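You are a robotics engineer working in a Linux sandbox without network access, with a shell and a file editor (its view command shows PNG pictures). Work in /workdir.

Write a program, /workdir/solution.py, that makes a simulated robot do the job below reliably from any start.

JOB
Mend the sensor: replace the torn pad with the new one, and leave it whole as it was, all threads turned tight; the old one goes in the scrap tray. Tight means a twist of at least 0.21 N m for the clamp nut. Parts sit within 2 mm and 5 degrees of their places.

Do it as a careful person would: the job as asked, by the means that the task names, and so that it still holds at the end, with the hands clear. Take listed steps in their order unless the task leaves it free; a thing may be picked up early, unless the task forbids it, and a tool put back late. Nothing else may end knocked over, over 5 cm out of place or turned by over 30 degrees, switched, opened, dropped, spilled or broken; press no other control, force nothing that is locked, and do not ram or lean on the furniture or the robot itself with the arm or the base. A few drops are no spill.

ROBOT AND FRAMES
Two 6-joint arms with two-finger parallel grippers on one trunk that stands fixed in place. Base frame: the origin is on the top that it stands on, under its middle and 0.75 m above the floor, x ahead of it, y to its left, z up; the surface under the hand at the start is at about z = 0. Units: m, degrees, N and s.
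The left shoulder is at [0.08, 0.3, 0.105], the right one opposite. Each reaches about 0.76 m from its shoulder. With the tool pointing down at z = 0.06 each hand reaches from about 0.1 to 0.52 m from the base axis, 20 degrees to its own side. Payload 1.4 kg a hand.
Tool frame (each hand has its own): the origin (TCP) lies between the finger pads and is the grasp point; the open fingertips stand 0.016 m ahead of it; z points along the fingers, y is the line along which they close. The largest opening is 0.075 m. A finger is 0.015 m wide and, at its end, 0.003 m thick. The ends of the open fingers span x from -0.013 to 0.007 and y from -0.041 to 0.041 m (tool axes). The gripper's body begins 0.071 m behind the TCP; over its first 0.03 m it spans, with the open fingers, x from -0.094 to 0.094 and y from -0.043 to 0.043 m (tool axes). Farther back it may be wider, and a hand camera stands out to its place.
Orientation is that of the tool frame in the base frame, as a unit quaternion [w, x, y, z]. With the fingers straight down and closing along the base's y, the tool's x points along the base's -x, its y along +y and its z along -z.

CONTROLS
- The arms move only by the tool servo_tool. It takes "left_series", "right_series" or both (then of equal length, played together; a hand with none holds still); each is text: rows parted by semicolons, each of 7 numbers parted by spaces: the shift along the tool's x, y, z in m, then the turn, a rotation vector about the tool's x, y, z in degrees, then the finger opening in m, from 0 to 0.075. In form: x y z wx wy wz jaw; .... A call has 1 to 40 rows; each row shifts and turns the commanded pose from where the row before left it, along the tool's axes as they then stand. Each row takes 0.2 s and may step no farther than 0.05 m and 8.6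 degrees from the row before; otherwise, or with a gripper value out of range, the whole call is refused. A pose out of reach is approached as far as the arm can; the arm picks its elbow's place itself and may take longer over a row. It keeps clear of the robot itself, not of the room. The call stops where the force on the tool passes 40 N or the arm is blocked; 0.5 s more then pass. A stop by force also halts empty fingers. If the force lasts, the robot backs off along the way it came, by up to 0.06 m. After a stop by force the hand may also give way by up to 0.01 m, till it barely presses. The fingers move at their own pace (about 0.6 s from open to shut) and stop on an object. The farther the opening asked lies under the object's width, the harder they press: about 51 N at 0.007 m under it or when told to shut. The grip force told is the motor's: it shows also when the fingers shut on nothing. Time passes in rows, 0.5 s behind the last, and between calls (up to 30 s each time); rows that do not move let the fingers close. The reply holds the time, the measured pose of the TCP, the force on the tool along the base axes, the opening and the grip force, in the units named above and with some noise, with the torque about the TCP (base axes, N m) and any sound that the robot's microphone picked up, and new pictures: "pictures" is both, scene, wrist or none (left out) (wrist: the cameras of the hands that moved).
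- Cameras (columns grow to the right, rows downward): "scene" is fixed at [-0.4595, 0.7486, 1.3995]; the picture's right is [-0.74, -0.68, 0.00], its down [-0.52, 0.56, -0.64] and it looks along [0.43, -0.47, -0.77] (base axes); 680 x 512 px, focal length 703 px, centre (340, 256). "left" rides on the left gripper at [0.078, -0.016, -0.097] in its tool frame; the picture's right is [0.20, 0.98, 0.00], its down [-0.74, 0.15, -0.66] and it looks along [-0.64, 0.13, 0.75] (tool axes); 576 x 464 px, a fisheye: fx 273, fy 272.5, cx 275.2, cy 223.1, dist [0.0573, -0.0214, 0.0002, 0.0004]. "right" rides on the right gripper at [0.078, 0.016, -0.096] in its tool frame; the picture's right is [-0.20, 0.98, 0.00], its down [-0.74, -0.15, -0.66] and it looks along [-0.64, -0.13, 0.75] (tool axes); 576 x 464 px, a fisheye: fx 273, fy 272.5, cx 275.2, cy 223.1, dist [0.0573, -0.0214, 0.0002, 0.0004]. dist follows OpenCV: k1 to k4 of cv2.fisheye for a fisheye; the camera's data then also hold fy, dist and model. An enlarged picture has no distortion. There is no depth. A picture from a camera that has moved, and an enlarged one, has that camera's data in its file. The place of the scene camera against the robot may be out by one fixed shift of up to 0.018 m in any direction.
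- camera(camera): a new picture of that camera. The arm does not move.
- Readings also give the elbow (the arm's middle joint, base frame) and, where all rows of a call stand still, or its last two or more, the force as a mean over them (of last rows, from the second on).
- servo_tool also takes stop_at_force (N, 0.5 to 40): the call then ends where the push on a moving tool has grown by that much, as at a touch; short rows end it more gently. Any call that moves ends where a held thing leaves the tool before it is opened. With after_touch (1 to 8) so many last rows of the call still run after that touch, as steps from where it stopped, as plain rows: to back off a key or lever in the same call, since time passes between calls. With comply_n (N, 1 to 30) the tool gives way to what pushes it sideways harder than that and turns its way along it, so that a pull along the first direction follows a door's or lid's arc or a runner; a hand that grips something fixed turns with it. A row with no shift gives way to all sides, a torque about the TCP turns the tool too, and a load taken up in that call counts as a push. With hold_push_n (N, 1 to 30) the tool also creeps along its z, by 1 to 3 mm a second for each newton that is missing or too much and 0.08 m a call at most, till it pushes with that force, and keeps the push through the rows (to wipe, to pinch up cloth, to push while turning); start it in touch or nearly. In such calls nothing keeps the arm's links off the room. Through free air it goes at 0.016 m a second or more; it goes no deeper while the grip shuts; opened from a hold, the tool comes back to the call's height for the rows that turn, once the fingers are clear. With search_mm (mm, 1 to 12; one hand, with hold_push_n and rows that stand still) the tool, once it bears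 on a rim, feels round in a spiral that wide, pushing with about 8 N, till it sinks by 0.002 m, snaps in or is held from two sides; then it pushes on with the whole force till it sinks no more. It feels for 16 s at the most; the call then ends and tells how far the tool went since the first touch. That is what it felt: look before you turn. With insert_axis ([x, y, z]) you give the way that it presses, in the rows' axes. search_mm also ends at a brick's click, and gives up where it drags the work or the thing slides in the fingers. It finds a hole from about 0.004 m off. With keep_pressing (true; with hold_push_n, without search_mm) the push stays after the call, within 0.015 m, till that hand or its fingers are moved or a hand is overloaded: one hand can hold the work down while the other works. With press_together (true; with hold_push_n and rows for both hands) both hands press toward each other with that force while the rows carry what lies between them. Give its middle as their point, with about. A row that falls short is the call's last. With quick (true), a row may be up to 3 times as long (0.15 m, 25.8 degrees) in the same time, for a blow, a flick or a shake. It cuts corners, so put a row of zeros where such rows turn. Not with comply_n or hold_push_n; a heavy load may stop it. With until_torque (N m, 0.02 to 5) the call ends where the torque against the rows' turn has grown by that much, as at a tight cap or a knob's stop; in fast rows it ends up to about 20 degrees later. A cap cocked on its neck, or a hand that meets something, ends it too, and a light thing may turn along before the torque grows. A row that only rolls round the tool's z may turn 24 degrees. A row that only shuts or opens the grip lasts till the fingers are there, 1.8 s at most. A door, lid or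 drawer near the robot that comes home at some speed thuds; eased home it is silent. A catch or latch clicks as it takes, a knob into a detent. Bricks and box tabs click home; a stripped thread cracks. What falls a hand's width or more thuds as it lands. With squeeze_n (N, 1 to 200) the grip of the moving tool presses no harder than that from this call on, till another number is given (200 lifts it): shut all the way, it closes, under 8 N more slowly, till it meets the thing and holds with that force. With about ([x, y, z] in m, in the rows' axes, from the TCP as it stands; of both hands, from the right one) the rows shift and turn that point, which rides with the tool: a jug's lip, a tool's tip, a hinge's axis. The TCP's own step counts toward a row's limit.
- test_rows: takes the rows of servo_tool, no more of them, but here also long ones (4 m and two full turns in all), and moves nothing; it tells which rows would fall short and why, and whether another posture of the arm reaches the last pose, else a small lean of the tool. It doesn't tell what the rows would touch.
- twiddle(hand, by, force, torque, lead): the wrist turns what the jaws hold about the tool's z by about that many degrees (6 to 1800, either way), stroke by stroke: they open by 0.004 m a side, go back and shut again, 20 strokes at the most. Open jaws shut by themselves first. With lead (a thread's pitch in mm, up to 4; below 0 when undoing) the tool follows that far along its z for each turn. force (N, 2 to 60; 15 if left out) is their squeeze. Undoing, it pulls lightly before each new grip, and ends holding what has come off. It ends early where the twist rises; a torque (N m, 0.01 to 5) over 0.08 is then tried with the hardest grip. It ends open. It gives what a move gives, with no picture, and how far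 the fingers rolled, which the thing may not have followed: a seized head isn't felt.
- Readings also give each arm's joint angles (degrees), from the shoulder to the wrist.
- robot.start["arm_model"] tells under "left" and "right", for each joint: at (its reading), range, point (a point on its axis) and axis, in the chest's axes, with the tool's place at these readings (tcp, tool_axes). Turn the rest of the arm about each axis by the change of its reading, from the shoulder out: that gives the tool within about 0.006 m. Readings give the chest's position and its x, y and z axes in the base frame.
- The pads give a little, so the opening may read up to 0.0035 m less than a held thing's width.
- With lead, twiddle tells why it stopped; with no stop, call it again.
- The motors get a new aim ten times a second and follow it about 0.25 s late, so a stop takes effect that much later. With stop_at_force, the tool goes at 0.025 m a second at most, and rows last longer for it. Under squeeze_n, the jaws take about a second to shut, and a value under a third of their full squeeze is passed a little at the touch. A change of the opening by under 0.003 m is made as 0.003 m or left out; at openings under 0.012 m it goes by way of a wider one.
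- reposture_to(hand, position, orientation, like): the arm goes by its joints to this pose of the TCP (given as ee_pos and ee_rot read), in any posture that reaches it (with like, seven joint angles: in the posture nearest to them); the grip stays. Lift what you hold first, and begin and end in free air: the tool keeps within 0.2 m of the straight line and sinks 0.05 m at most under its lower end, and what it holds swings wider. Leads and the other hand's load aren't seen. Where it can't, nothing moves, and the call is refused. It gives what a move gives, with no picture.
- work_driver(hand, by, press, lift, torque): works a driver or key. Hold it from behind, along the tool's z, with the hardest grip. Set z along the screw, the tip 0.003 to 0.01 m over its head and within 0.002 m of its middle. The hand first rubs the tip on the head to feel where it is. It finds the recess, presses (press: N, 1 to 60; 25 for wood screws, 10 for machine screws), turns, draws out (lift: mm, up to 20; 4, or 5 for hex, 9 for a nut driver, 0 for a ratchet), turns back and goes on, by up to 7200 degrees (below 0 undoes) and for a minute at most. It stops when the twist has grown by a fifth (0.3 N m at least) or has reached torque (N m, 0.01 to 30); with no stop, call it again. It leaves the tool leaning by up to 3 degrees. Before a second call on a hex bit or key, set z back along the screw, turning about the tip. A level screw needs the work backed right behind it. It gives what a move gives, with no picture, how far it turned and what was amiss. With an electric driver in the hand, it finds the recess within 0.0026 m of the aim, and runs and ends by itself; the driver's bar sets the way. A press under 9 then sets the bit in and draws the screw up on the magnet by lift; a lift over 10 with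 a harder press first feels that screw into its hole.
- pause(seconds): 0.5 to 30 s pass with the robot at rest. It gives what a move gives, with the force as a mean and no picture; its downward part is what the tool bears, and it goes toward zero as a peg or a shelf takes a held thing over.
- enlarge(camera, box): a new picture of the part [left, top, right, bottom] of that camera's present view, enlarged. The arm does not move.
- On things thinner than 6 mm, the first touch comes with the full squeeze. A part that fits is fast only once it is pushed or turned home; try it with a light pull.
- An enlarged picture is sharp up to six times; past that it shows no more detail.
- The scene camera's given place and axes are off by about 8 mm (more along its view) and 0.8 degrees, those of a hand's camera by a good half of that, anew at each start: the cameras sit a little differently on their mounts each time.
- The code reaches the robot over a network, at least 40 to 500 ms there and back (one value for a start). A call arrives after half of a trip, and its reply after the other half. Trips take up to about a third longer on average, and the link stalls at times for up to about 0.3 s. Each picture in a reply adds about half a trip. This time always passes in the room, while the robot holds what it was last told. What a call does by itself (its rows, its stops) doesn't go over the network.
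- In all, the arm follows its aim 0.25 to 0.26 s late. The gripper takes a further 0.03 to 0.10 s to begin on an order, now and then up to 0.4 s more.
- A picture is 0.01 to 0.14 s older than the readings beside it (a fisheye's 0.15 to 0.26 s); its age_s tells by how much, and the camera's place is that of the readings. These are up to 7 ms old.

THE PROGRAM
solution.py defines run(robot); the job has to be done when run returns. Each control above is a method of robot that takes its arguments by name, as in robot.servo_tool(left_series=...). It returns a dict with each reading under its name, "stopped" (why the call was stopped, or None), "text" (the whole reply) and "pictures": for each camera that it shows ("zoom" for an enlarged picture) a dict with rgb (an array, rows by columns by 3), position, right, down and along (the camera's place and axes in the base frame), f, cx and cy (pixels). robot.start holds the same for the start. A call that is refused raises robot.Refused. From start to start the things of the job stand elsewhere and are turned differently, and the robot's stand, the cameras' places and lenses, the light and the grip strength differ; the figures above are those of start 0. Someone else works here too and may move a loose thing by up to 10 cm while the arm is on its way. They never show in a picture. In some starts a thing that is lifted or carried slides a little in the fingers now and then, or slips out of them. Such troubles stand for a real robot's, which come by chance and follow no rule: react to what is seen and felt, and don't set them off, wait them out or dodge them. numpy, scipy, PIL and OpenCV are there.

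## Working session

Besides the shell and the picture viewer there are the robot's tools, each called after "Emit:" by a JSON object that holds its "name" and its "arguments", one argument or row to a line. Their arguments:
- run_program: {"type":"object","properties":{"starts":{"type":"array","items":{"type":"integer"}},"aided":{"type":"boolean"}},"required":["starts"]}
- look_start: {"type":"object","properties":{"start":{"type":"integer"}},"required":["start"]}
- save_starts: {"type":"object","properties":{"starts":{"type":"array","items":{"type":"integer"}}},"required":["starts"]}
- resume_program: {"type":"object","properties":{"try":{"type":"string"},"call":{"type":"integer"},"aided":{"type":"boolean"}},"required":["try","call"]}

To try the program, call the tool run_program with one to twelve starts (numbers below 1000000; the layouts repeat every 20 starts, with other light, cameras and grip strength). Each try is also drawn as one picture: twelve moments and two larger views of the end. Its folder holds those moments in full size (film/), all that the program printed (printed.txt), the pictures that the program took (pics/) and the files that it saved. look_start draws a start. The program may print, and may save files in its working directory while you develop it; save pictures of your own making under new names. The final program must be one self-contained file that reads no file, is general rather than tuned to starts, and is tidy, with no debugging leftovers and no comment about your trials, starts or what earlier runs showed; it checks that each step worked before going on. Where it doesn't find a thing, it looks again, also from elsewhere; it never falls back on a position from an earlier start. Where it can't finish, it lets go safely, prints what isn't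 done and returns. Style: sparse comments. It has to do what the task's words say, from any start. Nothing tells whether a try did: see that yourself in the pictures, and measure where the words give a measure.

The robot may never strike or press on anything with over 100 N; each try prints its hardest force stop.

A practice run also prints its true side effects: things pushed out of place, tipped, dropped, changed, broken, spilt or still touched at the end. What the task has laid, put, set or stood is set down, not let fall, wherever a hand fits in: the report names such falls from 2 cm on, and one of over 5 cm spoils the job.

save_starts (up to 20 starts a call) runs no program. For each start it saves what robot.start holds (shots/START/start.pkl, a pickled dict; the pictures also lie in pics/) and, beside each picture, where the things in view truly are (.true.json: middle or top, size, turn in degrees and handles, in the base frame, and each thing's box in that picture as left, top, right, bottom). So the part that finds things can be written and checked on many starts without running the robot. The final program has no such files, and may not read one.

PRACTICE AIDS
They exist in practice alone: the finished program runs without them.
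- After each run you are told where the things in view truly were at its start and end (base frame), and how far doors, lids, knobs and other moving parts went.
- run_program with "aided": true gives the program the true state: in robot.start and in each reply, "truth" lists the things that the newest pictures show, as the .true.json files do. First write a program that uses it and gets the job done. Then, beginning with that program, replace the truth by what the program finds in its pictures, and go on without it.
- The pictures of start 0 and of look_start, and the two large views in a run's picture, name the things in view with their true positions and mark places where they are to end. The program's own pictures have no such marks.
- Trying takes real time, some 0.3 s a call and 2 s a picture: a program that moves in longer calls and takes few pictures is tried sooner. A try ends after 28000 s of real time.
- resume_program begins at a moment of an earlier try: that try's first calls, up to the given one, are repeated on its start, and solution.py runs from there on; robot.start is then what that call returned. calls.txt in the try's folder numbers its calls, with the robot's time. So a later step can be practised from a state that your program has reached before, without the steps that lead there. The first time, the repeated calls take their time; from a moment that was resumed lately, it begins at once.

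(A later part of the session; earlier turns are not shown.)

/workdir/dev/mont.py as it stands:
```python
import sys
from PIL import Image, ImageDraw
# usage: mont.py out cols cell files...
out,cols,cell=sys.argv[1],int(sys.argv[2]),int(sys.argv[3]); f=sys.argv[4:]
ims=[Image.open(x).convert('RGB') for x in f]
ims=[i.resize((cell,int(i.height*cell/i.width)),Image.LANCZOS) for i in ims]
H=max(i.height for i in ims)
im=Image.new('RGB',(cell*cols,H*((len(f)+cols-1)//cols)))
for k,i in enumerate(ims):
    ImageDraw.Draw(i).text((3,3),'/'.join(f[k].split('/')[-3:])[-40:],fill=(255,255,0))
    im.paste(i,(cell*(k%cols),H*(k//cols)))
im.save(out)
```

Emit:
{"name": "run_program", "arguments": {
  "starts": [176,177,178,179,180,181,182,183,184,185,186,187]
}}

```text
start 176: the program ran to its end; ended at 1131 s after 664 calls; force stops 0; side effects: none; picture: runs/037_start176/film.png
truly, at the start (base frame, m): touch sensor middle [0.332, -0.086, 0.032], turned -73.0 degrees; pad middle [0.293, 0.226, 0.017], turned 126.0 degrees; clamp frame middle [0.332, -0.086, 0.052], turned -73.0 degrees; clamp nut middle [0.318, -0.042, 0.063], turned -73.0 degrees; clamp nut middle [0.345, -0.13, 0.063], turned -73.0 degrees; torn pad middle [0.332, -0.086, 0.052], turned -73.0 degrees; scrap top [0.374, -0.302, 0.004], turned -71.0 degrees; scrap tray middle [0.374, -0.302, 0.013], turned -71.0 degrees; small white box middle [0.531, 0.351, 0.034], turned -90.0 degrees; kitting board middle [0.333, 0.195, 0.004], turned -108.0 degrees; leaflet middle [0.533, 0.011, 0.133], turned -90.0 degrees; violet test lamp middle [0.486, -0.586, 0.042], turned 142.0 degrees; test lamp switch middle [0.467, -0.611, 0.03], turned to 7.0 degrees (shut -7.0, open 7.0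); table scale tare button middle [0.244, 0.62, 0.019], slid to -0.0 (shut 0.0, open 0.002); table scale middle [0.33, 0.675, 0.009], turned -90.0 degrees; mailer box lid middle [0.79, -0.147, 0.075], turned to -0.0 degrees (shut 0.0, open 125.0)
truly, at the end (base frame, m): touch sensor middle [0.333, -0.085, 0.032], turned -73.0 degrees; pad middle [0.333, -0.085, 0.052], turned 107.0 degrees; clamp frame middle [0.334, -0.085, 0.051], turned -73.0 degrees; clamp nut middle [0.32, -0.041, 0.063], turned -58.0 degrees; clamp nut middle [0.347, -0.129, 0.063], turned -111.0 degrees; torn pad middle [0.375, -0.307, 0.013], turned 92.0 degrees; scrap top [0.374, -0.302, 0.004], turned -71.0 degrees; table scale tare button middle [0.244, 0.62, 0.019], slid to -0.0 (shut 0.0, open 0.002); scrap tray middle [0.374, -0.302, 0.013], turned -71.0 degrees; table scale middle [0.33, 0.675, 0.009], turned -90.0 degrees; kitting board middle [0.333, 0.196, 0.004], turned -108.0 degrees; test lamp switch middle [0.467, -0.611, 0.03], turned to 7.0 degrees (shut -7.0, open 7.0); grey lead middle [0.126, -0.694, 0.011]; violet test lamp middle [0.486, -0.586, 0.042], turned 142.0 degrees; grey plug middle [0.028, -0.67, 0.015], turned -90.0 degrees; small white box middle [0.531, 0.351, 0.034], turned -90.0 degrees
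truly, parts that move: test lamp switch turns from -7 (shut) to 7 (open) degrees: 7 at the start, 7 to 7 on the way, 7 at the end; table scale tare button slides from 0 (shut) to 2 (open) mm: -0 at the start, -0 to -0 on the way, -0 at the end; mailer box lid turns from 0 (shut) to 125 (open) degrees: -0 at the start, -0 to -0 on the way, -0 at the end; tracker power switch turns from -7 (shut) to 7 (open) degrees: -7 at the start, -7 to -7 on the way, -7 at the end
The sensor is mended.

start 177: the program ran to its end; ended at 1133 s after 694 calls; force stops 0; side effects: none; picture: runs/037_start177/film.png
truly, at the start (base frame, m): touch sensor middle [0.263, 0.025, 0.032], turned -45.0 degrees; pad middle [0.261, 0.273, 0.017], turned 37.0 degrees; clamp frame middle [0.263, 0.025, 0.052], turned -45.0 degrees; clamp nut middle [0.23, 0.057, 0.063], turned -45.0 degrees; clamp nut middle [0.296, -0.007, 0.063], turned -45.0 degrees; torn pad middle [0.263, 0.025, 0.052], turned -45.0 degrees; scrap top [0.356, -0.33, 0.004], turned -72.0 degrees; scrap tray middle [0.356, -0.33, 0.013], turned -72.0 degrees; small white box middle [0.481, 0.401, 0.034], turned -90.0 degrees; kitting board middle [0.266, 0.331, 0.004], turned -106.0 degrees; violet test lamp middle [0.436, -0.536, 0.042], turned 142.0 degrees; test lamp switch middle [0.417, -0.561, 0.03], turned to 7.0 degrees (shut -7.0, open 7.0); leaflet middle [0.492, 0.023, 0.133], turned -93.0 degrees; mailer box lid middle [0.74, -0.097, 0.075], turned to -0.0 degrees (shut 0.0, open 125.0); tracker power switch middle [0.445, -0.7, 0.051], turned to -7.0 degrees (shut -7.0, open 7.0); blue marker box middle [0.665, -0.62, 0.034], turned -102.0 degrees
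truly, at the end (base frame, m): touch sensor middle [0.263, 0.025, 0.032], turned -44.0 degrees; pad middle [0.264, 0.025, 0.052], turned -44.0 degrees; clamp frame middle [0.264, 0.025, 0.051], turned -44.0 degrees; clamp nut middle [0.231, 0.057, 0.063], turned -138.0 degrees; clamp nut middle [0.296, -0.007, 0.063], turned 95.0 degrees; torn pad middle [0.355, -0.335, 0.013], turned -88.0 degrees; scrap top [0.356, -0.33, 0.004], turned -72.0 degrees; kitting board middle [0.266, 0.331, 0.004], turned -106.0 degrees; scrap tray middle [0.356, -0.33, 0.013], turned -72.0 degrees; test lamp switch middle [0.417, -0.561, 0.03], turned to 7.0 degrees (shut -7.0, open 7.0); violet test lamp middle [0.436, -0.536, 0.042], turned 142.0 degrees; table scale tare button middle [0.194, 0.67, 0.019], slid to -0.0 (shut 0.0, open 0.002); small white box middle [0.481, 0.401, 0.034], turned -90.0 degrees; grey lead middle [0.076, -0.644, 0.011]; table scale middle [0.28, 0.725, 0.009], turned -90.0 degrees; tracker power switch middle [0.445, -0.7, 0.051], turned to -7.0 degrees (shut -7.0, open 7.0)
truly, parts that move: test lamp switch turns from -7 (shut) to 7 (open) degrees: 7 at the start, 7 to 7 on the way, 7 at the end; mailer box lid turns from 0 (shut) to 125 (open) degrees: -0 at the start, -0 to -0 on the way, -0 at the end; tracker power switch turns from -7 (shut) to 7 (open) degrees: -7 at the start, -7 to -7 on the way, -7 at the end; table scale tare button slides from 0 (shut) to 2 (open) mm: -0 at the start, -0 to -0 on the way, -0 at the end
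The sensor is mended.

start 178: the program ran to its end; ended at 1215 s after 672 calls; force stops 0; side effects: none; picture: runs/037_start178/film.png
truly, at the start (base frame, m): touch sensor middle [0.287, 0.086, 0.032], turned -146.0 degrees; pad middle [0.378, 0.377, 0.009], turned -23.0 degrees; clamp frame middle [0.287, 0.086, 0.052], turned -146.0 degrees; clamp nut middle [0.324, 0.112, 0.063], turned -146.0 degrees; clamp nut middle [0.249, 0.06, 0.063], turned -146.0 degrees; torn pad middle [0.287, 0.086, 0.052], turned -146.0 degrees; scrap top [0.319, -0.299, 0.004], turned -98.0 degrees; kitting board middle [0.377, 0.273, 0.004], turned -90.0 degrees; scrap tray middle [0.319, -0.299, 0.013], turned -98.0 degrees; small white box middle [0.481, 0.401, 0.034], turned -90.0 degrees; leaflet middle [0.507, -0.102, 0.133], turned -90.0 degrees; violet test lamp middle [0.436, -0.536, 0.042], turned 142.0 degrees; test lamp switch middle [0.417, -0.561, 0.03], turned to 7.0 degrees (shut -7.0, open 7.0); mailer box lid middle [0.74, -0.097, 0.075], turned to -0.0 degrees (shut 0.0, open 125.0); tracker power switch middle [0.445, -0.7, 0.051], turned to -7.0 degrees (shut -7.0, open 7.0); blue marker box middle [0.665, -0.62, 0.034], turned -102.0 degrees
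truly, at the end (base frame, m): touch sensor middle [0.286, 0.086, 0.032], turned -146.0 degrees; pad middle [0.287, 0.086, 0.052], turned -146.0 degrees; clamp frame middle [0.287, 0.086, 0.051], turned -147.0 degrees; clamp nut middle [0.325, 0.112, 0.063], turned 108.0 degrees; clamp nut middle [0.248, 0.06, 0.063], turned 113.0 degrees; torn pad middle [0.32, -0.302, 0.013], turned 180.0 degrees; scrap top [0.319, -0.299, 0.004], turned -98.0 degrees; scrap tray middle [0.319, -0.299, 0.013], turned -98.0 degrees; test lamp switch middle [0.417, -0.561, 0.03], turned to 7.0 degrees (shut -7.0, open 7.0); violet test lamp middle [0.436, -0.536, 0.042], turned 142.0 degrees; table scale tare button middle [0.194, 0.67, 0.019], slid to -0.0 (shut 0.0, open 0.002); kitting board middle [0.377, 0.273, 0.004], turned -90.0 degrees; small white box middle [0.481, 0.401, 0.034], turned -90.0 degrees; grey lead middle [0.076, -0.644, 0.011]; table scale middle [0.28, 0.725, 0.009], turned -90.0 degrees; grey plug middle [-0.022, -0.62, 0.015], turned -90.0 degrees
truly, parts that move: test lamp switch turns from -7 (shut) to 7 (open) degrees: 7 at the start, 7 to 7 on the way, 7 at the end; mailer box lid turns from 0 (shut) to 125 (open) degrees: -0 at the start, -0 to -0 on the way, -0 at the end; tracker power switch turns from -7 (shut) to 7 (open) degrees: -7 at the start, -7 to -7 on the way, -7 at the end; table scale tare button slides from 0 (shut) to 2 (open) mm: -0 at the start, -0 to -0 on the way, -0 at the end
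The sensor is mended.

start 179: the program ran to its end; ended at 1231 s after 687 calls; force stops 0; side effects: none; picture: runs/037_start179/film.png
truly, at the start (base frame, m): touch sensor middle [0.237, 0.004, 0.032], turned -124.0 degrees; pad middle [0.309, 0.238, 0.017], turned 47.0 degrees; clamp frame middle [0.237, 0.004, 0.052], turned -124.0 degrees; clamp nut middle [0.263, 0.042, 0.063], turned -124.0 degrees; clamp nut middle [0.212, -0.035, 0.063], turned -124.0 degrees; torn pad middle [0.237, 0.004, 0.052], turned -124.0 degrees; scrap top [0.448, -0.297, 0.004], turned -89.0 degrees; scrap tray middle [0.448, -0.297, 0.013], turned -89.0 degrees; kitting board middle [0.292, 0.283, 0.004], turned -93.0 degrees; small white box middle [0.531, 0.351, 0.034], turned -90.0 degrees; violet test lamp middle [0.486, -0.586, 0.042], turned 142.0 degrees; leaflet middle [0.551, 0.014, 0.133], turned -89.0 degrees; test lamp switch middle [0.467, -0.611, 0.03], turned to 7.0 degrees (shut -7.0, open 7.0); table scale middle [0.33, 0.675, 0.009], turned -90.0 degrees; mailer box lid middle [0.79, -0.147, 0.075], turned to -0.0 degrees (shut 0.0, open 125.0)
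truly, at the end (base frame, m): touch sensor middle [0.238, 0.004, 0.032], turned -124.0 degrees; pad middle [0.238, 0.004, 0.052], turned -124.0 degrees; clamp frame middle [0.237, 0.004, 0.051], turned -124.0 degrees; clamp nut middle [0.263, 0.042, 0.063], turned 53.0 degrees; clamp nut middle [0.212, -0.034, 0.063], turned -130.0 degrees; torn pad middle [0.445, -0.302, 0.013], turned 88.0 degrees; scrap top [0.448, -0.297, 0.004], turned -89.0 degrees; kitting board middle [0.292, 0.283, 0.004], turned -93.0 degrees; table scale tare button middle [0.244, 0.62, 0.019], slid to -0.0 (shut 0.0, open 0.002); grey lead middle [0.126, -0.694, 0.011]; table scale middle [0.33, 0.675, 0.009], turned -90.0 degrees; scrap tray middle [0.448, -0.297, 0.013], turned -89.0 degrees; grey plug middle [0.028, -0.67, 0.015], turned -90.0 degrees; small white box middle [0.531, 0.351, 0.034], turned -90.0 degrees; test lamp switch middle [0.467, -0.611, 0.03], turned to 7.0 degrees (shut -7.0, open 7.0); violet test lamp middle [0.486, -0.586, 0.042], turned 142.0 degrees
truly, parts that move: test lamp switch turns from -7 (shut) to 7 (open) degrees: 7 at the start, 7 to 7 on the way, 7 at the end; mailer box lid turns from 0 (shut) to 125 (open) degrees: -0 at the start, -0 to -0 on the way, -0 at the end; tracker power switch turns from -7 (shut) to 7 (open) degrees: -7 at the start, -7 to -7 on the way, -7 at the end; table scale tare button slides from 0 (shut) to 2 (open) mm: -0 at the start, -0 to -0 on the way, -0 at the end
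The sensor is mended.

start 180: the program ran to its end; ended at 1251 s after 792 calls; force stops 0; side effects: none; picture: runs/037_start180/film.png
truly, at the start (base frame, m): touch sensor middle [0.192, 0.065, 0.032], turned -124.0 degrees; pad middle [0.277, 0.241, 0.013], turned 3.0 degrees; clamp frame middle [0.192, 0.065, 0.052], turned -124.0 degrees; clamp nut middle [0.218, 0.103, 0.063], turned -124.0 degrees; clamp nut middle [0.166, 0.027, 0.063], turned -124.0 degrees; torn pad middle [0.192, 0.065, 0.052], turned -124.0 degrees; scrap top [0.271, -0.248, 0.004], turned -104.0 degrees; kitting board middle [0.279, 0.354, 0.004], turned -121.0 degrees; scrap tray middle [0.271, -0.248, 0.013], turned -104.0 degrees; small white box middle [0.481, 0.451, 0.034], turned -90.0 degrees; violet test lamp middle [0.436, -0.486, 0.042], turned 142.0 degrees; test lamp switch middle [0.417, -0.511, 0.03], turned to 7.0 degrees (shut -7.0, open 7.0); leaflet middle [0.502, -0.047, 0.133], turned -88.0 degrees; tracker power switch middle [0.445, -0.65, 0.051], turned to -7.0 degrees (shut -7.0, open 7.0); blue marker box middle [0.665, -0.57, 0.034], turned -102.0 degrees; log key middle [0.445, -0.7, 0.048], slid to -0.0 (shut 0.0, open 0.005)
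truly, at the end (base frame, m): touch sensor middle [0.192, 0.065, 0.032], turned -125.0 degrees; pad middle [0.193, 0.064, 0.052], turned -125.0 degrees; clamp frame middle [0.193, 0.064, 0.051], turned -125.0 degrees; clamp nut middle [0.219, 0.103, 0.063], turned 113.0 degrees; clamp nut middle [0.166, 0.027, 0.063], turned -46.0 degrees; torn pad middle [0.27, -0.249, 0.013], turned 177.0 degrees; scrap top [0.271, -0.248, 0.004], turned -104.0 degrees; kitting board middle [0.279, 0.355, 0.004], turned -121.0 degrees; scrap tray middle [0.271, -0.248, 0.013], turned -104.0 degrees; grey lead middle [0.076, -0.594, 0.011]; test lamp switch middle [0.417, -0.511, 0.03], turned to 7.0 degrees (shut -7.0, open 7.0); small white box middle [0.481, 0.451, 0.034], turned -90.0 degrees; violet test lamp middle [0.436, -0.486, 0.042], turned 142.0 degrees; grey plug middle [-0.022, -0.57, 0.015], turned -90.0 degrees; yellow lead middle [0.075, -0.688, 0.011]; grey plug middle [-0.022, -0.618, 0.015], turned -90.0 degrees
truly, parts that move: test lamp switch turns from -7 (shut) to 7 (open) degrees: 7 at the start, 7 to 7 on the way, 7 at the end; tracker power switch turns from -7 (shut) to 7 (open) degrees: -7 at the start, -7 to -7 on the way, -7 at the end; log key slides from 0 (shut) to 5 (open) mm: -0 at the start, -0 to -0 on the way, -0 at the end; calibration key slides from 0 (shut) to 5 (open) mm: -0 at the start, -0 to -0 on the way, -0 at the end; record key slides from 0 (shut) to 5 (open) mm: -0 at the start, -0 to -0 on the way, -0 at the end; table scale tare button slides from 0 (shut) to 2 (open) mm: -0 at the start, -0 to -0 on the way, -0 at the end; mailer box lid turns from 0 (shut) to 125 (open) degrees: -0 at the start, -0 to -0 on the way, -0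 at the end
Looking again: the clamp frame does not go in
The sensor is mended.

start 181: the program ran to its end; ended at 1236 s after 686 calls; force stops 0; side effects: none; picture: runs/037_start181/film.png
truly, at the start (base frame, m): touch sensor middle [0.265, 0.044, 0.032], turned -73.0 degrees; pad middle [0.337, 0.244, 0.017], turned 40.0 degrees; clamp frame middle [0.265, 0.044, 0.052], turned -73.0 degrees; clamp nut middle [0.252, 0.087, 0.063], turned -73.0 degrees; clamp nut middle [0.279, 0.0, 0.063], turned -73.0 degrees; torn pad middle [0.265, 0.044, 0.052], turned -73.0 degrees; scrap top [0.369, -0.233, 0.004], turned -106.0 degrees; kitting board middle [0.373, 0.248, 0.004], turned -90.0 degrees; scrap tray middle [0.369, -0.233, 0.013], turned -106.0 degrees; small white box middle [0.531, 0.401, 0.034], turned -90.0 degrees; leaflet middle [0.565, 0.089, 0.133], turned -91.0 degrees; violet test lamp middle [0.486, -0.536, 0.042], turned 142.0 degrees; test lamp switch middle [0.467, -0.561, 0.03], turned to 7.0 degrees (shut -7.0, open 7.0); table scale tare button middle [0.244, 0.67, 0.019], slid to -0.0 (shut 0.0, open 0.002); tracker power switch middle [0.495, -0.7, 0.051], turned to -7.0 degrees (shut -7.0, open 7.0); mailer box lid middle [0.79, -0.097, 0.075], turned to -0.0 degrees (shut 0.0, open 125.0)
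truly, at the end (base frame, m): touch sensor middle [0.267, 0.045, 0.032], turned -74.0 degrees; pad middle [0.268, 0.045, 0.052], turned -74.0 degrees; clamp frame middle [0.268, 0.045, 0.051], turned -75.0 degrees; clamp nut middle [0.255, 0.089, 0.063], turned 143.0 degrees; clamp nut middle [0.28, 0.001, 0.063], turned -163.0 degrees; torn pad middle [0.369, -0.233, 0.013], turned -90.0 degrees; scrap top [0.369, -0.233, 0.004], turned -106.0 degrees; grey lead middle [0.126, -0.644, 0.011]; table scale tare button middle [0.244, 0.67, 0.019], slid to -0.0 (shut 0.0, open 0.002); kitting board middle [0.374, 0.248, 0.004], turned -90.0 degrees; scrap tray middle [0.369, -0.233, 0.013], turned -106.0 degrees; grey plug middle [0.028, -0.62, 0.015], turned -90.0 degrees; violet test lamp middle [0.486, -0.536, 0.042], turned 142.0 degrees; grey plug middle [0.028, -0.668, 0.015], turned -90.0 degrees; yellow lead middle [0.125, -0.738, 0.011]; small white box middle [0.531, 0.401, 0.034], turned -90.0 degrees
truly, parts that move: test lamp switch turns from -7 (shut) to 7 (open) degrees: 7 at the start, 7 to 7 on the way, 7 at the end; table scale tare button slides from 0 (shut) to 2 (open) mm: -0 at the start, -0 to -0 on the way, -0 at the end; tracker power switch turns from -7 (shut) to 7 (open) degrees: -7 at the start, -7 to -7 on the way, -7 at the end; mailer box lid turns from 0 (shut) to 125 (open) degrees: -0 at the start, -0 to -0 on the way, -0 at the end; log key slides from 0 (shut) to 5 (open) mm: -0 at the start, -0 to -0 on the way, -0 at the end
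The sensor is mended.

start 182: the program ran to its end; ended at 1160 s after 694 calls; force stops 0; side effects: none; picture: runs/037_start182/film.png
truly, at the start (base frame, m): touch sensor middle [0.31, -0.006, 0.032], turned -131.0 degrees; pad middle [0.294, 0.416, 0.016], turned -173.0 degrees; clamp frame middle [0.31, -0.006, 0.052], turned -131.0 degrees; clamp nut middle [0.34, 0.028, 0.063], turned -131.0 degrees; clamp nut middle [0.28, -0.041, 0.063], turned -131.0 degrees; torn pad middle [0.31, -0.006, 0.052], turned -131.0 degrees; scrap top [0.317, -0.221, 0.004], turned -73.0 degrees; kitting board middle [0.328, 0.343, 0.004], turned -88.0 degrees; scrap tray middle [0.317, -0.221, 0.013], turned -73.0 degrees; violet test lamp middle [0.436, -0.436, 0.042], turned 142.0 degrees; test lamp switch middle [0.417, -0.461, 0.03], turned to 7.0 degrees (shut -7.0, open 7.0); leaflet middle [0.525, 0.1, 0.133], turned -90.0 degrees; small white box middle [0.481, 0.501, 0.034], turned -90.0 degrees; tracker power switch middle [0.445, -0.6, 0.051], turned to -7.0 degrees (shut -7.0, open 7.0); blue marker box middle [0.665, -0.52, 0.034], turned -102.0 degrees; log key middle [0.445, -0.65, 0.048], slid to -0.0 (shut 0.0, open 0.005)
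truly, at the end (base frame, m): touch sensor middle [0.31, -0.006, 0.032], turned -131.0 degrees; pad middle [0.311, -0.006, 0.052], turned -131.0 degrees; clamp frame middle [0.311, -0.006, 0.051], turned -131.0 degrees; clamp nut middle [0.341, 0.028, 0.063], turned 72.0 degrees; clamp nut middle [0.28, -0.041, 0.063], turned -38.0 degrees; torn pad middle [0.317, -0.225, 0.013], turned -124.0 degrees; scrap top [0.317, -0.221, 0.004], turned -73.0 degrees; kitting board middle [0.328, 0.343, 0.004], turned -88.0 degrees; grey lead middle [0.076, -0.544, 0.011]; test lamp switch middle [0.417, -0.461, 0.03], turned to 7.0 degrees (shut -7.0, open 7.0); small white box middle [0.481, 0.501, 0.034], turned -90.0 degrees; grey plug middle [-0.022, -0.52, 0.015], turned -90.0 degrees; violet test lamp middle [0.436, -0.436, 0.042], turned 142.0 degrees; yellow lead middle [0.075, -0.638, 0.011]; scrap tray middle [0.317, -0.221, 0.013], turned -73.0 degrees; grey plug middle [-0.022, -0.568, 0.015], turned -90.0 degrees
truly, parts that move: test lamp switch turns from -7 (shut) to 7 (open) degrees: 7 at the start, 7 to 7 on the way, 7 at the end; tracker power switch turns from -7 (shut) to 7 (open) degrees: -7 at the start, -7 to -7 on the way, -7 at the end; log key slides from 0 (shut) to 5 (open) mm: -0 at the start, -0 to -0 on the way, -0 at the end; calibration key slides from 0 (shut) to 5 (open) mm: -0 at the start, -0 to -0 on the way, -0 at the end; table scale tare button slides from 0 (shut) to 2 (open) mm: -0 at the start, -0 to -0 on the way, -0 at the end; mailer box lid turns from 0 (shut) to 125 (open) degrees: -0 at the start, -0 to -0 on the way, -0 at the end
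The sensor is mended.

start 183: the program ran to its end; ended at 1159 s after 742 calls; force stops 0; side effects: none; picture: runs/037_start183/film.png
truly, at the start (base frame, m): touch sensor middle [0.319, 0.085, 0.032], turned -88.0 degrees; pad middle [0.311, 0.324, 0.017], turned -92.0 degrees; clamp frame middle [0.319, 0.085, 0.052], turned -88.0 degrees; clamp nut middle [0.318, 0.131, 0.063], turned -88.0 degrees; clamp nut middle [0.321, 0.039, 0.063], turned -88.0 degrees; torn pad middle [0.319, 0.085, 0.052], turned -88.0 degrees; scrap top [0.326, -0.178, 0.004], turned -121.0 degrees; kitting board middle [0.356, 0.302, 0.004], turned -78.0 degrees; scrap tray middle [0.326, -0.178, 0.013], turned -121.0 degrees; small white box middle [0.531, 0.451, 0.034], turned -90.0 degrees; violet test lamp middle [0.486, -0.486, 0.042], turned 142.0 degrees; test lamp switch middle [0.467, -0.511, 0.03], turned to 7.0 degrees (shut -7.0, open 7.0); leaflet middle [0.558, 0.095, 0.133], turned -90.0 degrees; tracker power switch middle [0.495, -0.65, 0.051], turned to -7.0 degrees (shut -7.0, open 7.0); log key middle [0.495, -0.7, 0.048], slid to -0.0 (shut 0.0, open 0.005)
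truly, at the end (base frame, m): touch sensor middle [0.32, 0.085, 0.032], turned -89.0 degrees; pad middle [0.319, 0.085, 0.052], turned 91.0 degrees; clamp frame middle [0.319, 0.085, 0.051], turned -89.0 degrees; clamp nut middle [0.319, 0.131, 0.063], turned 108.0 degrees; clamp nut middle [0.321, 0.039, 0.063], turned 22.0 degrees; torn pad middle [0.33, -0.177, 0.013], turned -145.0 degrees; scrap top [0.326, -0.178, 0.004], turned -121.0 degrees; kitting board middle [0.356, 0.302, 0.004], turned -78.0 degrees; test lamp switch middle [0.467, -0.511, 0.03], turned to 7.0 degrees (shut -7.0, open 7.0); grey lead middle [0.126, -0.594, 0.011]; violet test lamp middle [0.486, -0.486, 0.042], turned 142.0 degrees; scrap tray middle [0.326, -0.178, 0.013], turned -121.0 degrees; grey plug middle [0.028, -0.57, 0.015], turned -90.0 degrees; yellow lead middle [0.125, -0.688, 0.011]; grey plug middle [0.028, -0.618, 0.015], turned -90.0 degrees; tracker power switch middle [0.495, -0.65, 0.051], turned to -7.0 degrees (shut -7.0, open 7.0)
truly, parts that move: test lamp switch turns from -7 (shut) to 7 (open) degrees: 7 at the start, 7 to 7 on the way, 7 at the end; tracker power switch turns from -7 (shut) to 7 (open) degrees: -7 at the start, -7 to -7 on the way, -7 at the end; log key slides from 0 (shut) to 5 (open) mm: -0 at the start, -0 to -0 on the way, -0 at the end; table scale tare button slides from 0 (shut) to 2 (open) mm: -0 at the start, -0 to -0 on the way, -0 at the end; calibration key slides from 0 (shut) to 5 (open) mm: -0 at the start, -0 to -0 on the way, -0 at the end
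Looking again: the clamp nut does not go in
The sensor is mended.

start 184: the program ran to its end; ended at 1180 s after 716 calls; force stops 0; side effects: none; picture: runs/037_start184/film.png
truly, at the start (base frame, m): touch sensor middle [0.214, 0.164, 0.032], turned -100.0 degrees; pad middle [0.311, 0.461, 0.009], turned -9.0 degrees; clamp frame middle [0.214, 0.164, 0.052], turned -100.0 degrees; clamp nut middle [0.222, 0.21, 0.063], turned -100.0 degrees; clamp nut middle [0.206, 0.119, 0.063], turned -100.0 degrees; torn pad middle [0.214, 0.164, 0.052], turned -100.0 degrees; scrap top [0.322, -0.265, 0.004], turned -83.0 degrees; kitting board middle [0.385, 0.35, 0.004], turned -107.0 degrees; scrap tray middle [0.322, -0.265, 0.013], turned -83.0 degrees; small white box middle [0.531, 0.451, 0.034], turned -90.0 degrees; violet test lamp middle [0.486, -0.486, 0.042], turned 142.0 degrees; test lamp switch middle [0.467, -0.511, 0.03], turned to 7.0 degrees (shut -7.0, open 7.0); leaflet middle [0.539, -0.023, 0.133], turned -95.0 degrees; tracker power switch middle [0.495, -0.65, 0.051], turned to -7.0 degrees (shut -7.0, open 7.0); grey lead middle [0.126, -0.594, 0.011]; log key middle [0.495, -0.7, 0.048], slid to -0.0 (shut 0.0, open 0.005)
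truly, at the end (base frame, m): touch sensor middle [0.214, 0.164, 0.032], turned -100.0 degrees; pad middle [0.214, 0.165, 0.052], turned -100.0 degrees; clamp frame middle [0.214, 0.165, 0.051], turned -100.0 degrees; clamp nut middle [0.222, 0.21, 0.063], turned 161.0 degrees; clamp nut middle [0.206, 0.119, 0.063], turned 133.0 degrees; torn pad middle [0.322, -0.267, 0.013], turned -179.0 degrees; scrap top [0.323, -0.265, 0.004], turned -83.0 degrees; grey lead middle [0.126, -0.594, 0.011]; scrap tray middle [0.323, -0.265, 0.013], turned -83.0 degrees; kitting board middle [0.385, 0.35, 0.004], turned -107.0 degrees; grey plug middle [0.028, -0.57, 0.015], turned -90.0 degrees; test lamp switch middle [0.467, -0.511, 0.03], turned to 7.0 degrees (shut -7.0, open 7.0); violet test lamp middle [0.486, -0.486, 0.042], turned 142.0 degrees; grey plug middle [0.028, -0.618, 0.015], turned -90.0 degrees; yellow lead middle [0.125, -0.688, 0.011]; yellow plug middle [0.028, -0.664, 0.015], turned -90.0 degrees
truly, parts that move: test lamp switch turns from -7 (shut) to 7 (open) degrees: 7 at the start, 7 to 7 on the way, 7 at the end; tracker power switch turns from -7 (shut) to 7 (open) degrees: -7 at the start, -7 to -7 on the way, -7 at the end; log key slides from 0 (shut) to 5 (open) mm: -0 at the start, -0 to -0 on the way, -0 at the end; table scale tare button slides from 0 (shut) to 2 (open) mm: -0 at the start, -0 to -0 on the way, -0 at the end
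Looking again: the torn pad is not where it was
The sensor is mended.

start 185: the program ran to its end; ended at 1337 s after 796 calls; force stops 0; side effects: none; picture: runs/037_start185/film.png
truly, at the start (base frame, m): touch sensor middle [0.277, 0.047, 0.032], turned -54.0 degrees; pad middle [0.241, 0.278, 0.017], turned 43.0 degrees; clamp frame middle [0.277, 0.047, 0.052], turned -54.0 degrees; clamp nut middle [0.25, 0.085, 0.063], turned -54.0 degrees; clamp nut middle [0.303, 0.01, 0.063], turned -54.0 degrees; torn pad middle [0.277, 0.047, 0.052], turned -54.0 degrees; scrap top [0.296, -0.301, 0.004], turned -106.0 degrees; scrap tray middle [0.296, -0.301, 0.013], turned -106.0 degrees; small white box middle [0.481, 0.401, 0.034], turned -90.0 degrees; kitting board middle [0.267, 0.303, 0.004], turned -104.0 degrees; violet test lamp middle [0.436, -0.536, 0.042], turned 142.0 degrees; test lamp switch middle [0.417, -0.561, 0.03], turned to 7.0 degrees (shut -7.0, open 7.0); leaflet middle [0.509, -0.011, 0.133], turned -88.0 degrees; mailer box lid middle [0.74, -0.097, 0.075], turned to -0.0 degrees (shut 0.0, open 125.0); tracker power switch middle [0.445, -0.7, 0.051], turned to -7.0 degrees (shut -7.0, open 7.0); blue marker box middle [0.665, -0.62, 0.034], turned -102.0 degrees
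truly, at the end (base frame, m): touch sensor middle [0.277, 0.047, 0.032], turned -54.0 degrees; pad middle [0.277, 0.047, 0.052], turned -54.0 degrees; clamp frame middle [0.277, 0.048, 0.051], turned -54.0 degrees; clamp nut middle [0.25, 0.085, 0.063], turned 36.0 degrees; clamp nut middle [0.304, 0.01, 0.063], turned 113.0 degrees; torn pad middle [0.297, -0.3, 0.013], turned -121.0 degrees; scrap top [0.296, -0.301, 0.004], turned -106.0 degrees; kitting board middle [0.267, 0.302, 0.004], turned -104.0 degrees; scrap tray middle [0.296, -0.301, 0.013], turned -106.0 degrees; test lamp switch middle [0.417, -0.561, 0.03], turned to 7.0 degrees (shut -7.0, open 7.0); grey lead middle [0.076, -0.644, 0.011]; small white box middle [0.481, 0.401, 0.034], turned -90.0 degrees; violet test lamp middle [0.436, -0.536, 0.042], turned 142.0 degrees; grey plug middle [-0.022, -0.62, 0.015], turned -90.0 degrees; grey plug middle [-0.022, -0.668, 0.015], turned -90.0 degrees; yellow lead middle [0.075, -0.738, 0.011]
truly, parts that move: test lamp switch turns from -7 (shut) to 7 (open) degrees: 7 at the start, 7 to 7 on the way, 7 at the end; mailer box lid turns from 0 (shut) to 125 (open) degrees: -0 at the start, -0 to -0 on the way, -0 at the end; tracker power switch turns from -7 (shut) to 7 (open) degrees: -7 at the start, -7 to -7 on the way, -7 at the end; table scale tare button slides from 0 (shut) to 2 (open) mm: -0 at the start, -0 to -0 on the way, -0 at the end
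Looking again: the clamp nut slipped out of the fingers
Looking again: the clamp frame slipped out of the fingers
Looking again: the clamp nut does not go in
Looking again: the clamp nut slipped out of the fingers
The sensor is mended.

start 186: the program ran to its end; ended at 1271 s after 750 calls; force stops 0; side effects: none; picture: runs/037_start186/film.png
truly, at the start (base frame, m): touch sensor middle [0.319, -0.09, 0.032], turned -130.0 degrees; pad middle [0.415, 0.252, 0.017], turned -113.0 degrees; clamp frame middle [0.319, -0.09, 0.052], turned -130.0 degrees; clamp nut middle [0.349, -0.054, 0.063], turned -130.0 degrees; clamp nut middle [0.29, -0.125, 0.063], turned -130.0 degrees; torn pad middle [0.319, -0.09, 0.052], turned -130.0 degrees; scrap top [0.319, -0.322, 0.004], turned -66.0 degrees; scrap tray middle [0.319, -0.322, 0.013], turned -66.0 degrees; kitting board middle [0.384, 0.197, 0.004], turned -79.0 degrees; small white box middle [0.531, 0.351, 0.034], turned -90.0 degrees; leaflet middle [0.547, -0.122, 0.133], turned -85.0 degrees; violet test lamp middle [0.486, -0.586, 0.042], turned 142.0 degrees; test lamp switch middle [0.467, -0.611, 0.03], turned to 7.0 degrees (shut -7.0, open 7.0); table scale tare button middle [0.244, 0.62, 0.019], slid to -0.0 (shut 0.0, open 0.002); table scale middle [0.33, 0.675, 0.009], turned -90.0 degrees; mailer box lid middle [0.79, -0.147, 0.075], turned to -0.0 degrees (shut 0.0, open 125.0)
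truly, at the end (base frame, m): touch sensor middle [0.32, -0.092, 0.032], turned -129.0 degrees; pad middle [0.321, -0.092, 0.052], turned -129.0 degrees; clamp frame middle [0.321, -0.092, 0.051], turned -129.0 degrees; clamp nut middle [0.349, -0.056, 0.063], turned 48.0 degrees; clamp nut middle [0.292, -0.127, 0.063], turned 108.0 degrees; torn pad middle [0.317, -0.323, 0.013], turned 120.0 degrees; scrap top [0.319, -0.322, 0.004], turned -66.0 degrees; scrap tray middle [0.319, -0.322, 0.013], turned -66.0 degrees; table scale tare button middle [0.244, 0.62, 0.019], slid to -0.0 (shut 0.0, open 0.002); grey lead middle [0.126, -0.694, 0.011]; table scale middle [0.33, 0.675, 0.009], turned -90.0 degrees; grey plug middle [0.028, -0.67, 0.015], turned -90.0 degrees; kitting board middle [0.384, 0.196, 0.004], turned -80.0 degrees; test lamp switch middle [0.467, -0.611, 0.03], turned to 7.0 degrees (shut -7.0, open 7.0); violet test lamp middle [0.486, -0.586, 0.042], turned 142.0 degrees; small white box middle [0.531, 0.351, 0.034], turned -90.0 degrees
truly, parts that move: test lamp switch turns from -7 (shut) to 7 (open) degrees: 7 at the start, 7 to 7 on the way, 7 at the end; table scale tare button slides from 0 (shut) to 2 (open) mm: -0 at the start, -0 to -0 on the way, -0 at the end; mailer box lid turns from 0 (shut) to 125 (open) degrees: -0 at the start, -0 to -0 on the way, -0 at the end
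Looking again: the clamp nut slipped out of the fingers
The sensor is mended.

start 187: the program ran to its end; ended at 1145 s after 676 calls; force stops 0; side effects: none; picture: runs/037_start187/film.png
truly, at the start (base frame, m): touch sensor middle [0.311, 0.038, 0.032], turned -128.0 degrees; pad middle [0.301, 0.362, 0.014], turned 77.0 degrees; clamp frame middle [0.311, 0.038, 0.052], turned -128.0 degrees; clamp nut middle [0.339, 0.074, 0.063], turned -128.0 degrees; clamp nut middle [0.282, 0.002, 0.063], turned -128.0 degrees; torn pad middle [0.311, 0.038, 0.052], turned -128.0 degrees; scrap top [0.311, -0.312, 0.004], turned -99.0 degrees; small white box middle [0.481, 0.351, 0.034], turned -90.0 degrees; scrap tray middle [0.311, -0.312, 0.013], turned -99.0 degrees; kitting board middle [0.293, 0.27, 0.004], turned -108.0 degrees; leaflet middle [0.525, -0.05, 0.133], turned -90.0 degrees; violet test lamp middle [0.436, -0.586, 0.042], turned 142.0 degrees; test lamp switch middle [0.417, -0.611, 0.03], turned to 7.0 degrees (shut -7.0, open 7.0); mailer box lid middle [0.74, -0.147, 0.075], turned to -0.0 degrees (shut 0.0, open 125.0); table scale tare button middle [0.194, 0.62, 0.019], slid to -0.0 (shut 0.0, open 0.002); table scale middle [0.28, 0.675, 0.009], turned -90.0 degrees
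truly, at the end (base frame, m): touch sensor middle [0.311, 0.038, 0.032], turned -128.0 degrees; pad middle [0.311, 0.038, 0.052], turned -128.0 degrees; clamp frame middle [0.311, 0.038, 0.051], turned -128.0 degrees; clamp nut middle [0.34, 0.074, 0.063], turned 11.0 degrees; clamp nut middle [0.283, 0.002, 0.063], turned 12.0 degrees; torn pad middle [0.311, -0.311, 0.013], turned 180.0 degrees; scrap top [0.311, -0.312, 0.004], turned -99.0 degrees; scrap tray middle [0.311, -0.312, 0.013], turned -99.0 degrees; kitting board middle [0.293, 0.27, 0.004], turned -108.0 degrees; table scale tare button middle [0.194, 0.62, 0.019], slid to -0.0 (shut 0.0, open 0.002); table scale middle [0.28, 0.675, 0.009], turned -90.0 degrees; small white box middle [0.481, 0.351, 0.034], turned -90.0 degrees; test lamp switch middle [0.417, -0.611, 0.03], turned to 7.0 degrees (shut -7.0, open 7.0); violet test lamp middle [0.436, -0.586, 0.042], turned 142.0 degrees; grey lead middle [0.076, -0.694, 0.011]; grey plug middle [-0.022, -0.67, 0.015], turned -90.0 degrees
truly, parts that move: test lamp switch turns from -7 (shut) to 7 (open) degrees: 7 at the start, 7 to 7 on the way, 7 at the end; mailer box lid turns from 0 (shut) to 125 (open) degrees: -0 at the start, -0 to -0 on the way, -0 at the end; table scale tare button slides from 0 (shut) to 2 (open) mm: -0 at the start, -0 to -0 on the way, -0 at the end; tracker power switch turns from -7 (shut) to 7 (open) degrees: -7 at the start, -7 to -7 on the way, -7 at the end
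The sensor is mended.
```

```bash
cd /workdir; L=""; for d in runs/037_*; do L="$L $(ls $d/pics/*.png | sort -V | tail -2 | head -1)"; done; python dev/mont.py pics/end.png 4 330 $L; cat runs/037_start185/printed.txt | head; ls runs/037_start185
```

```text
Looking again: the clamp nut slipped out of the fingers
Looking again: the clamp frame slipped out of the fingers
Looking again: the clamp nut does not go in
Looking again: the clamp nut slipped out of the fingers
The sensor is mended.
calls.txt
film
film.png
pics
printed.txt
solution.py
```

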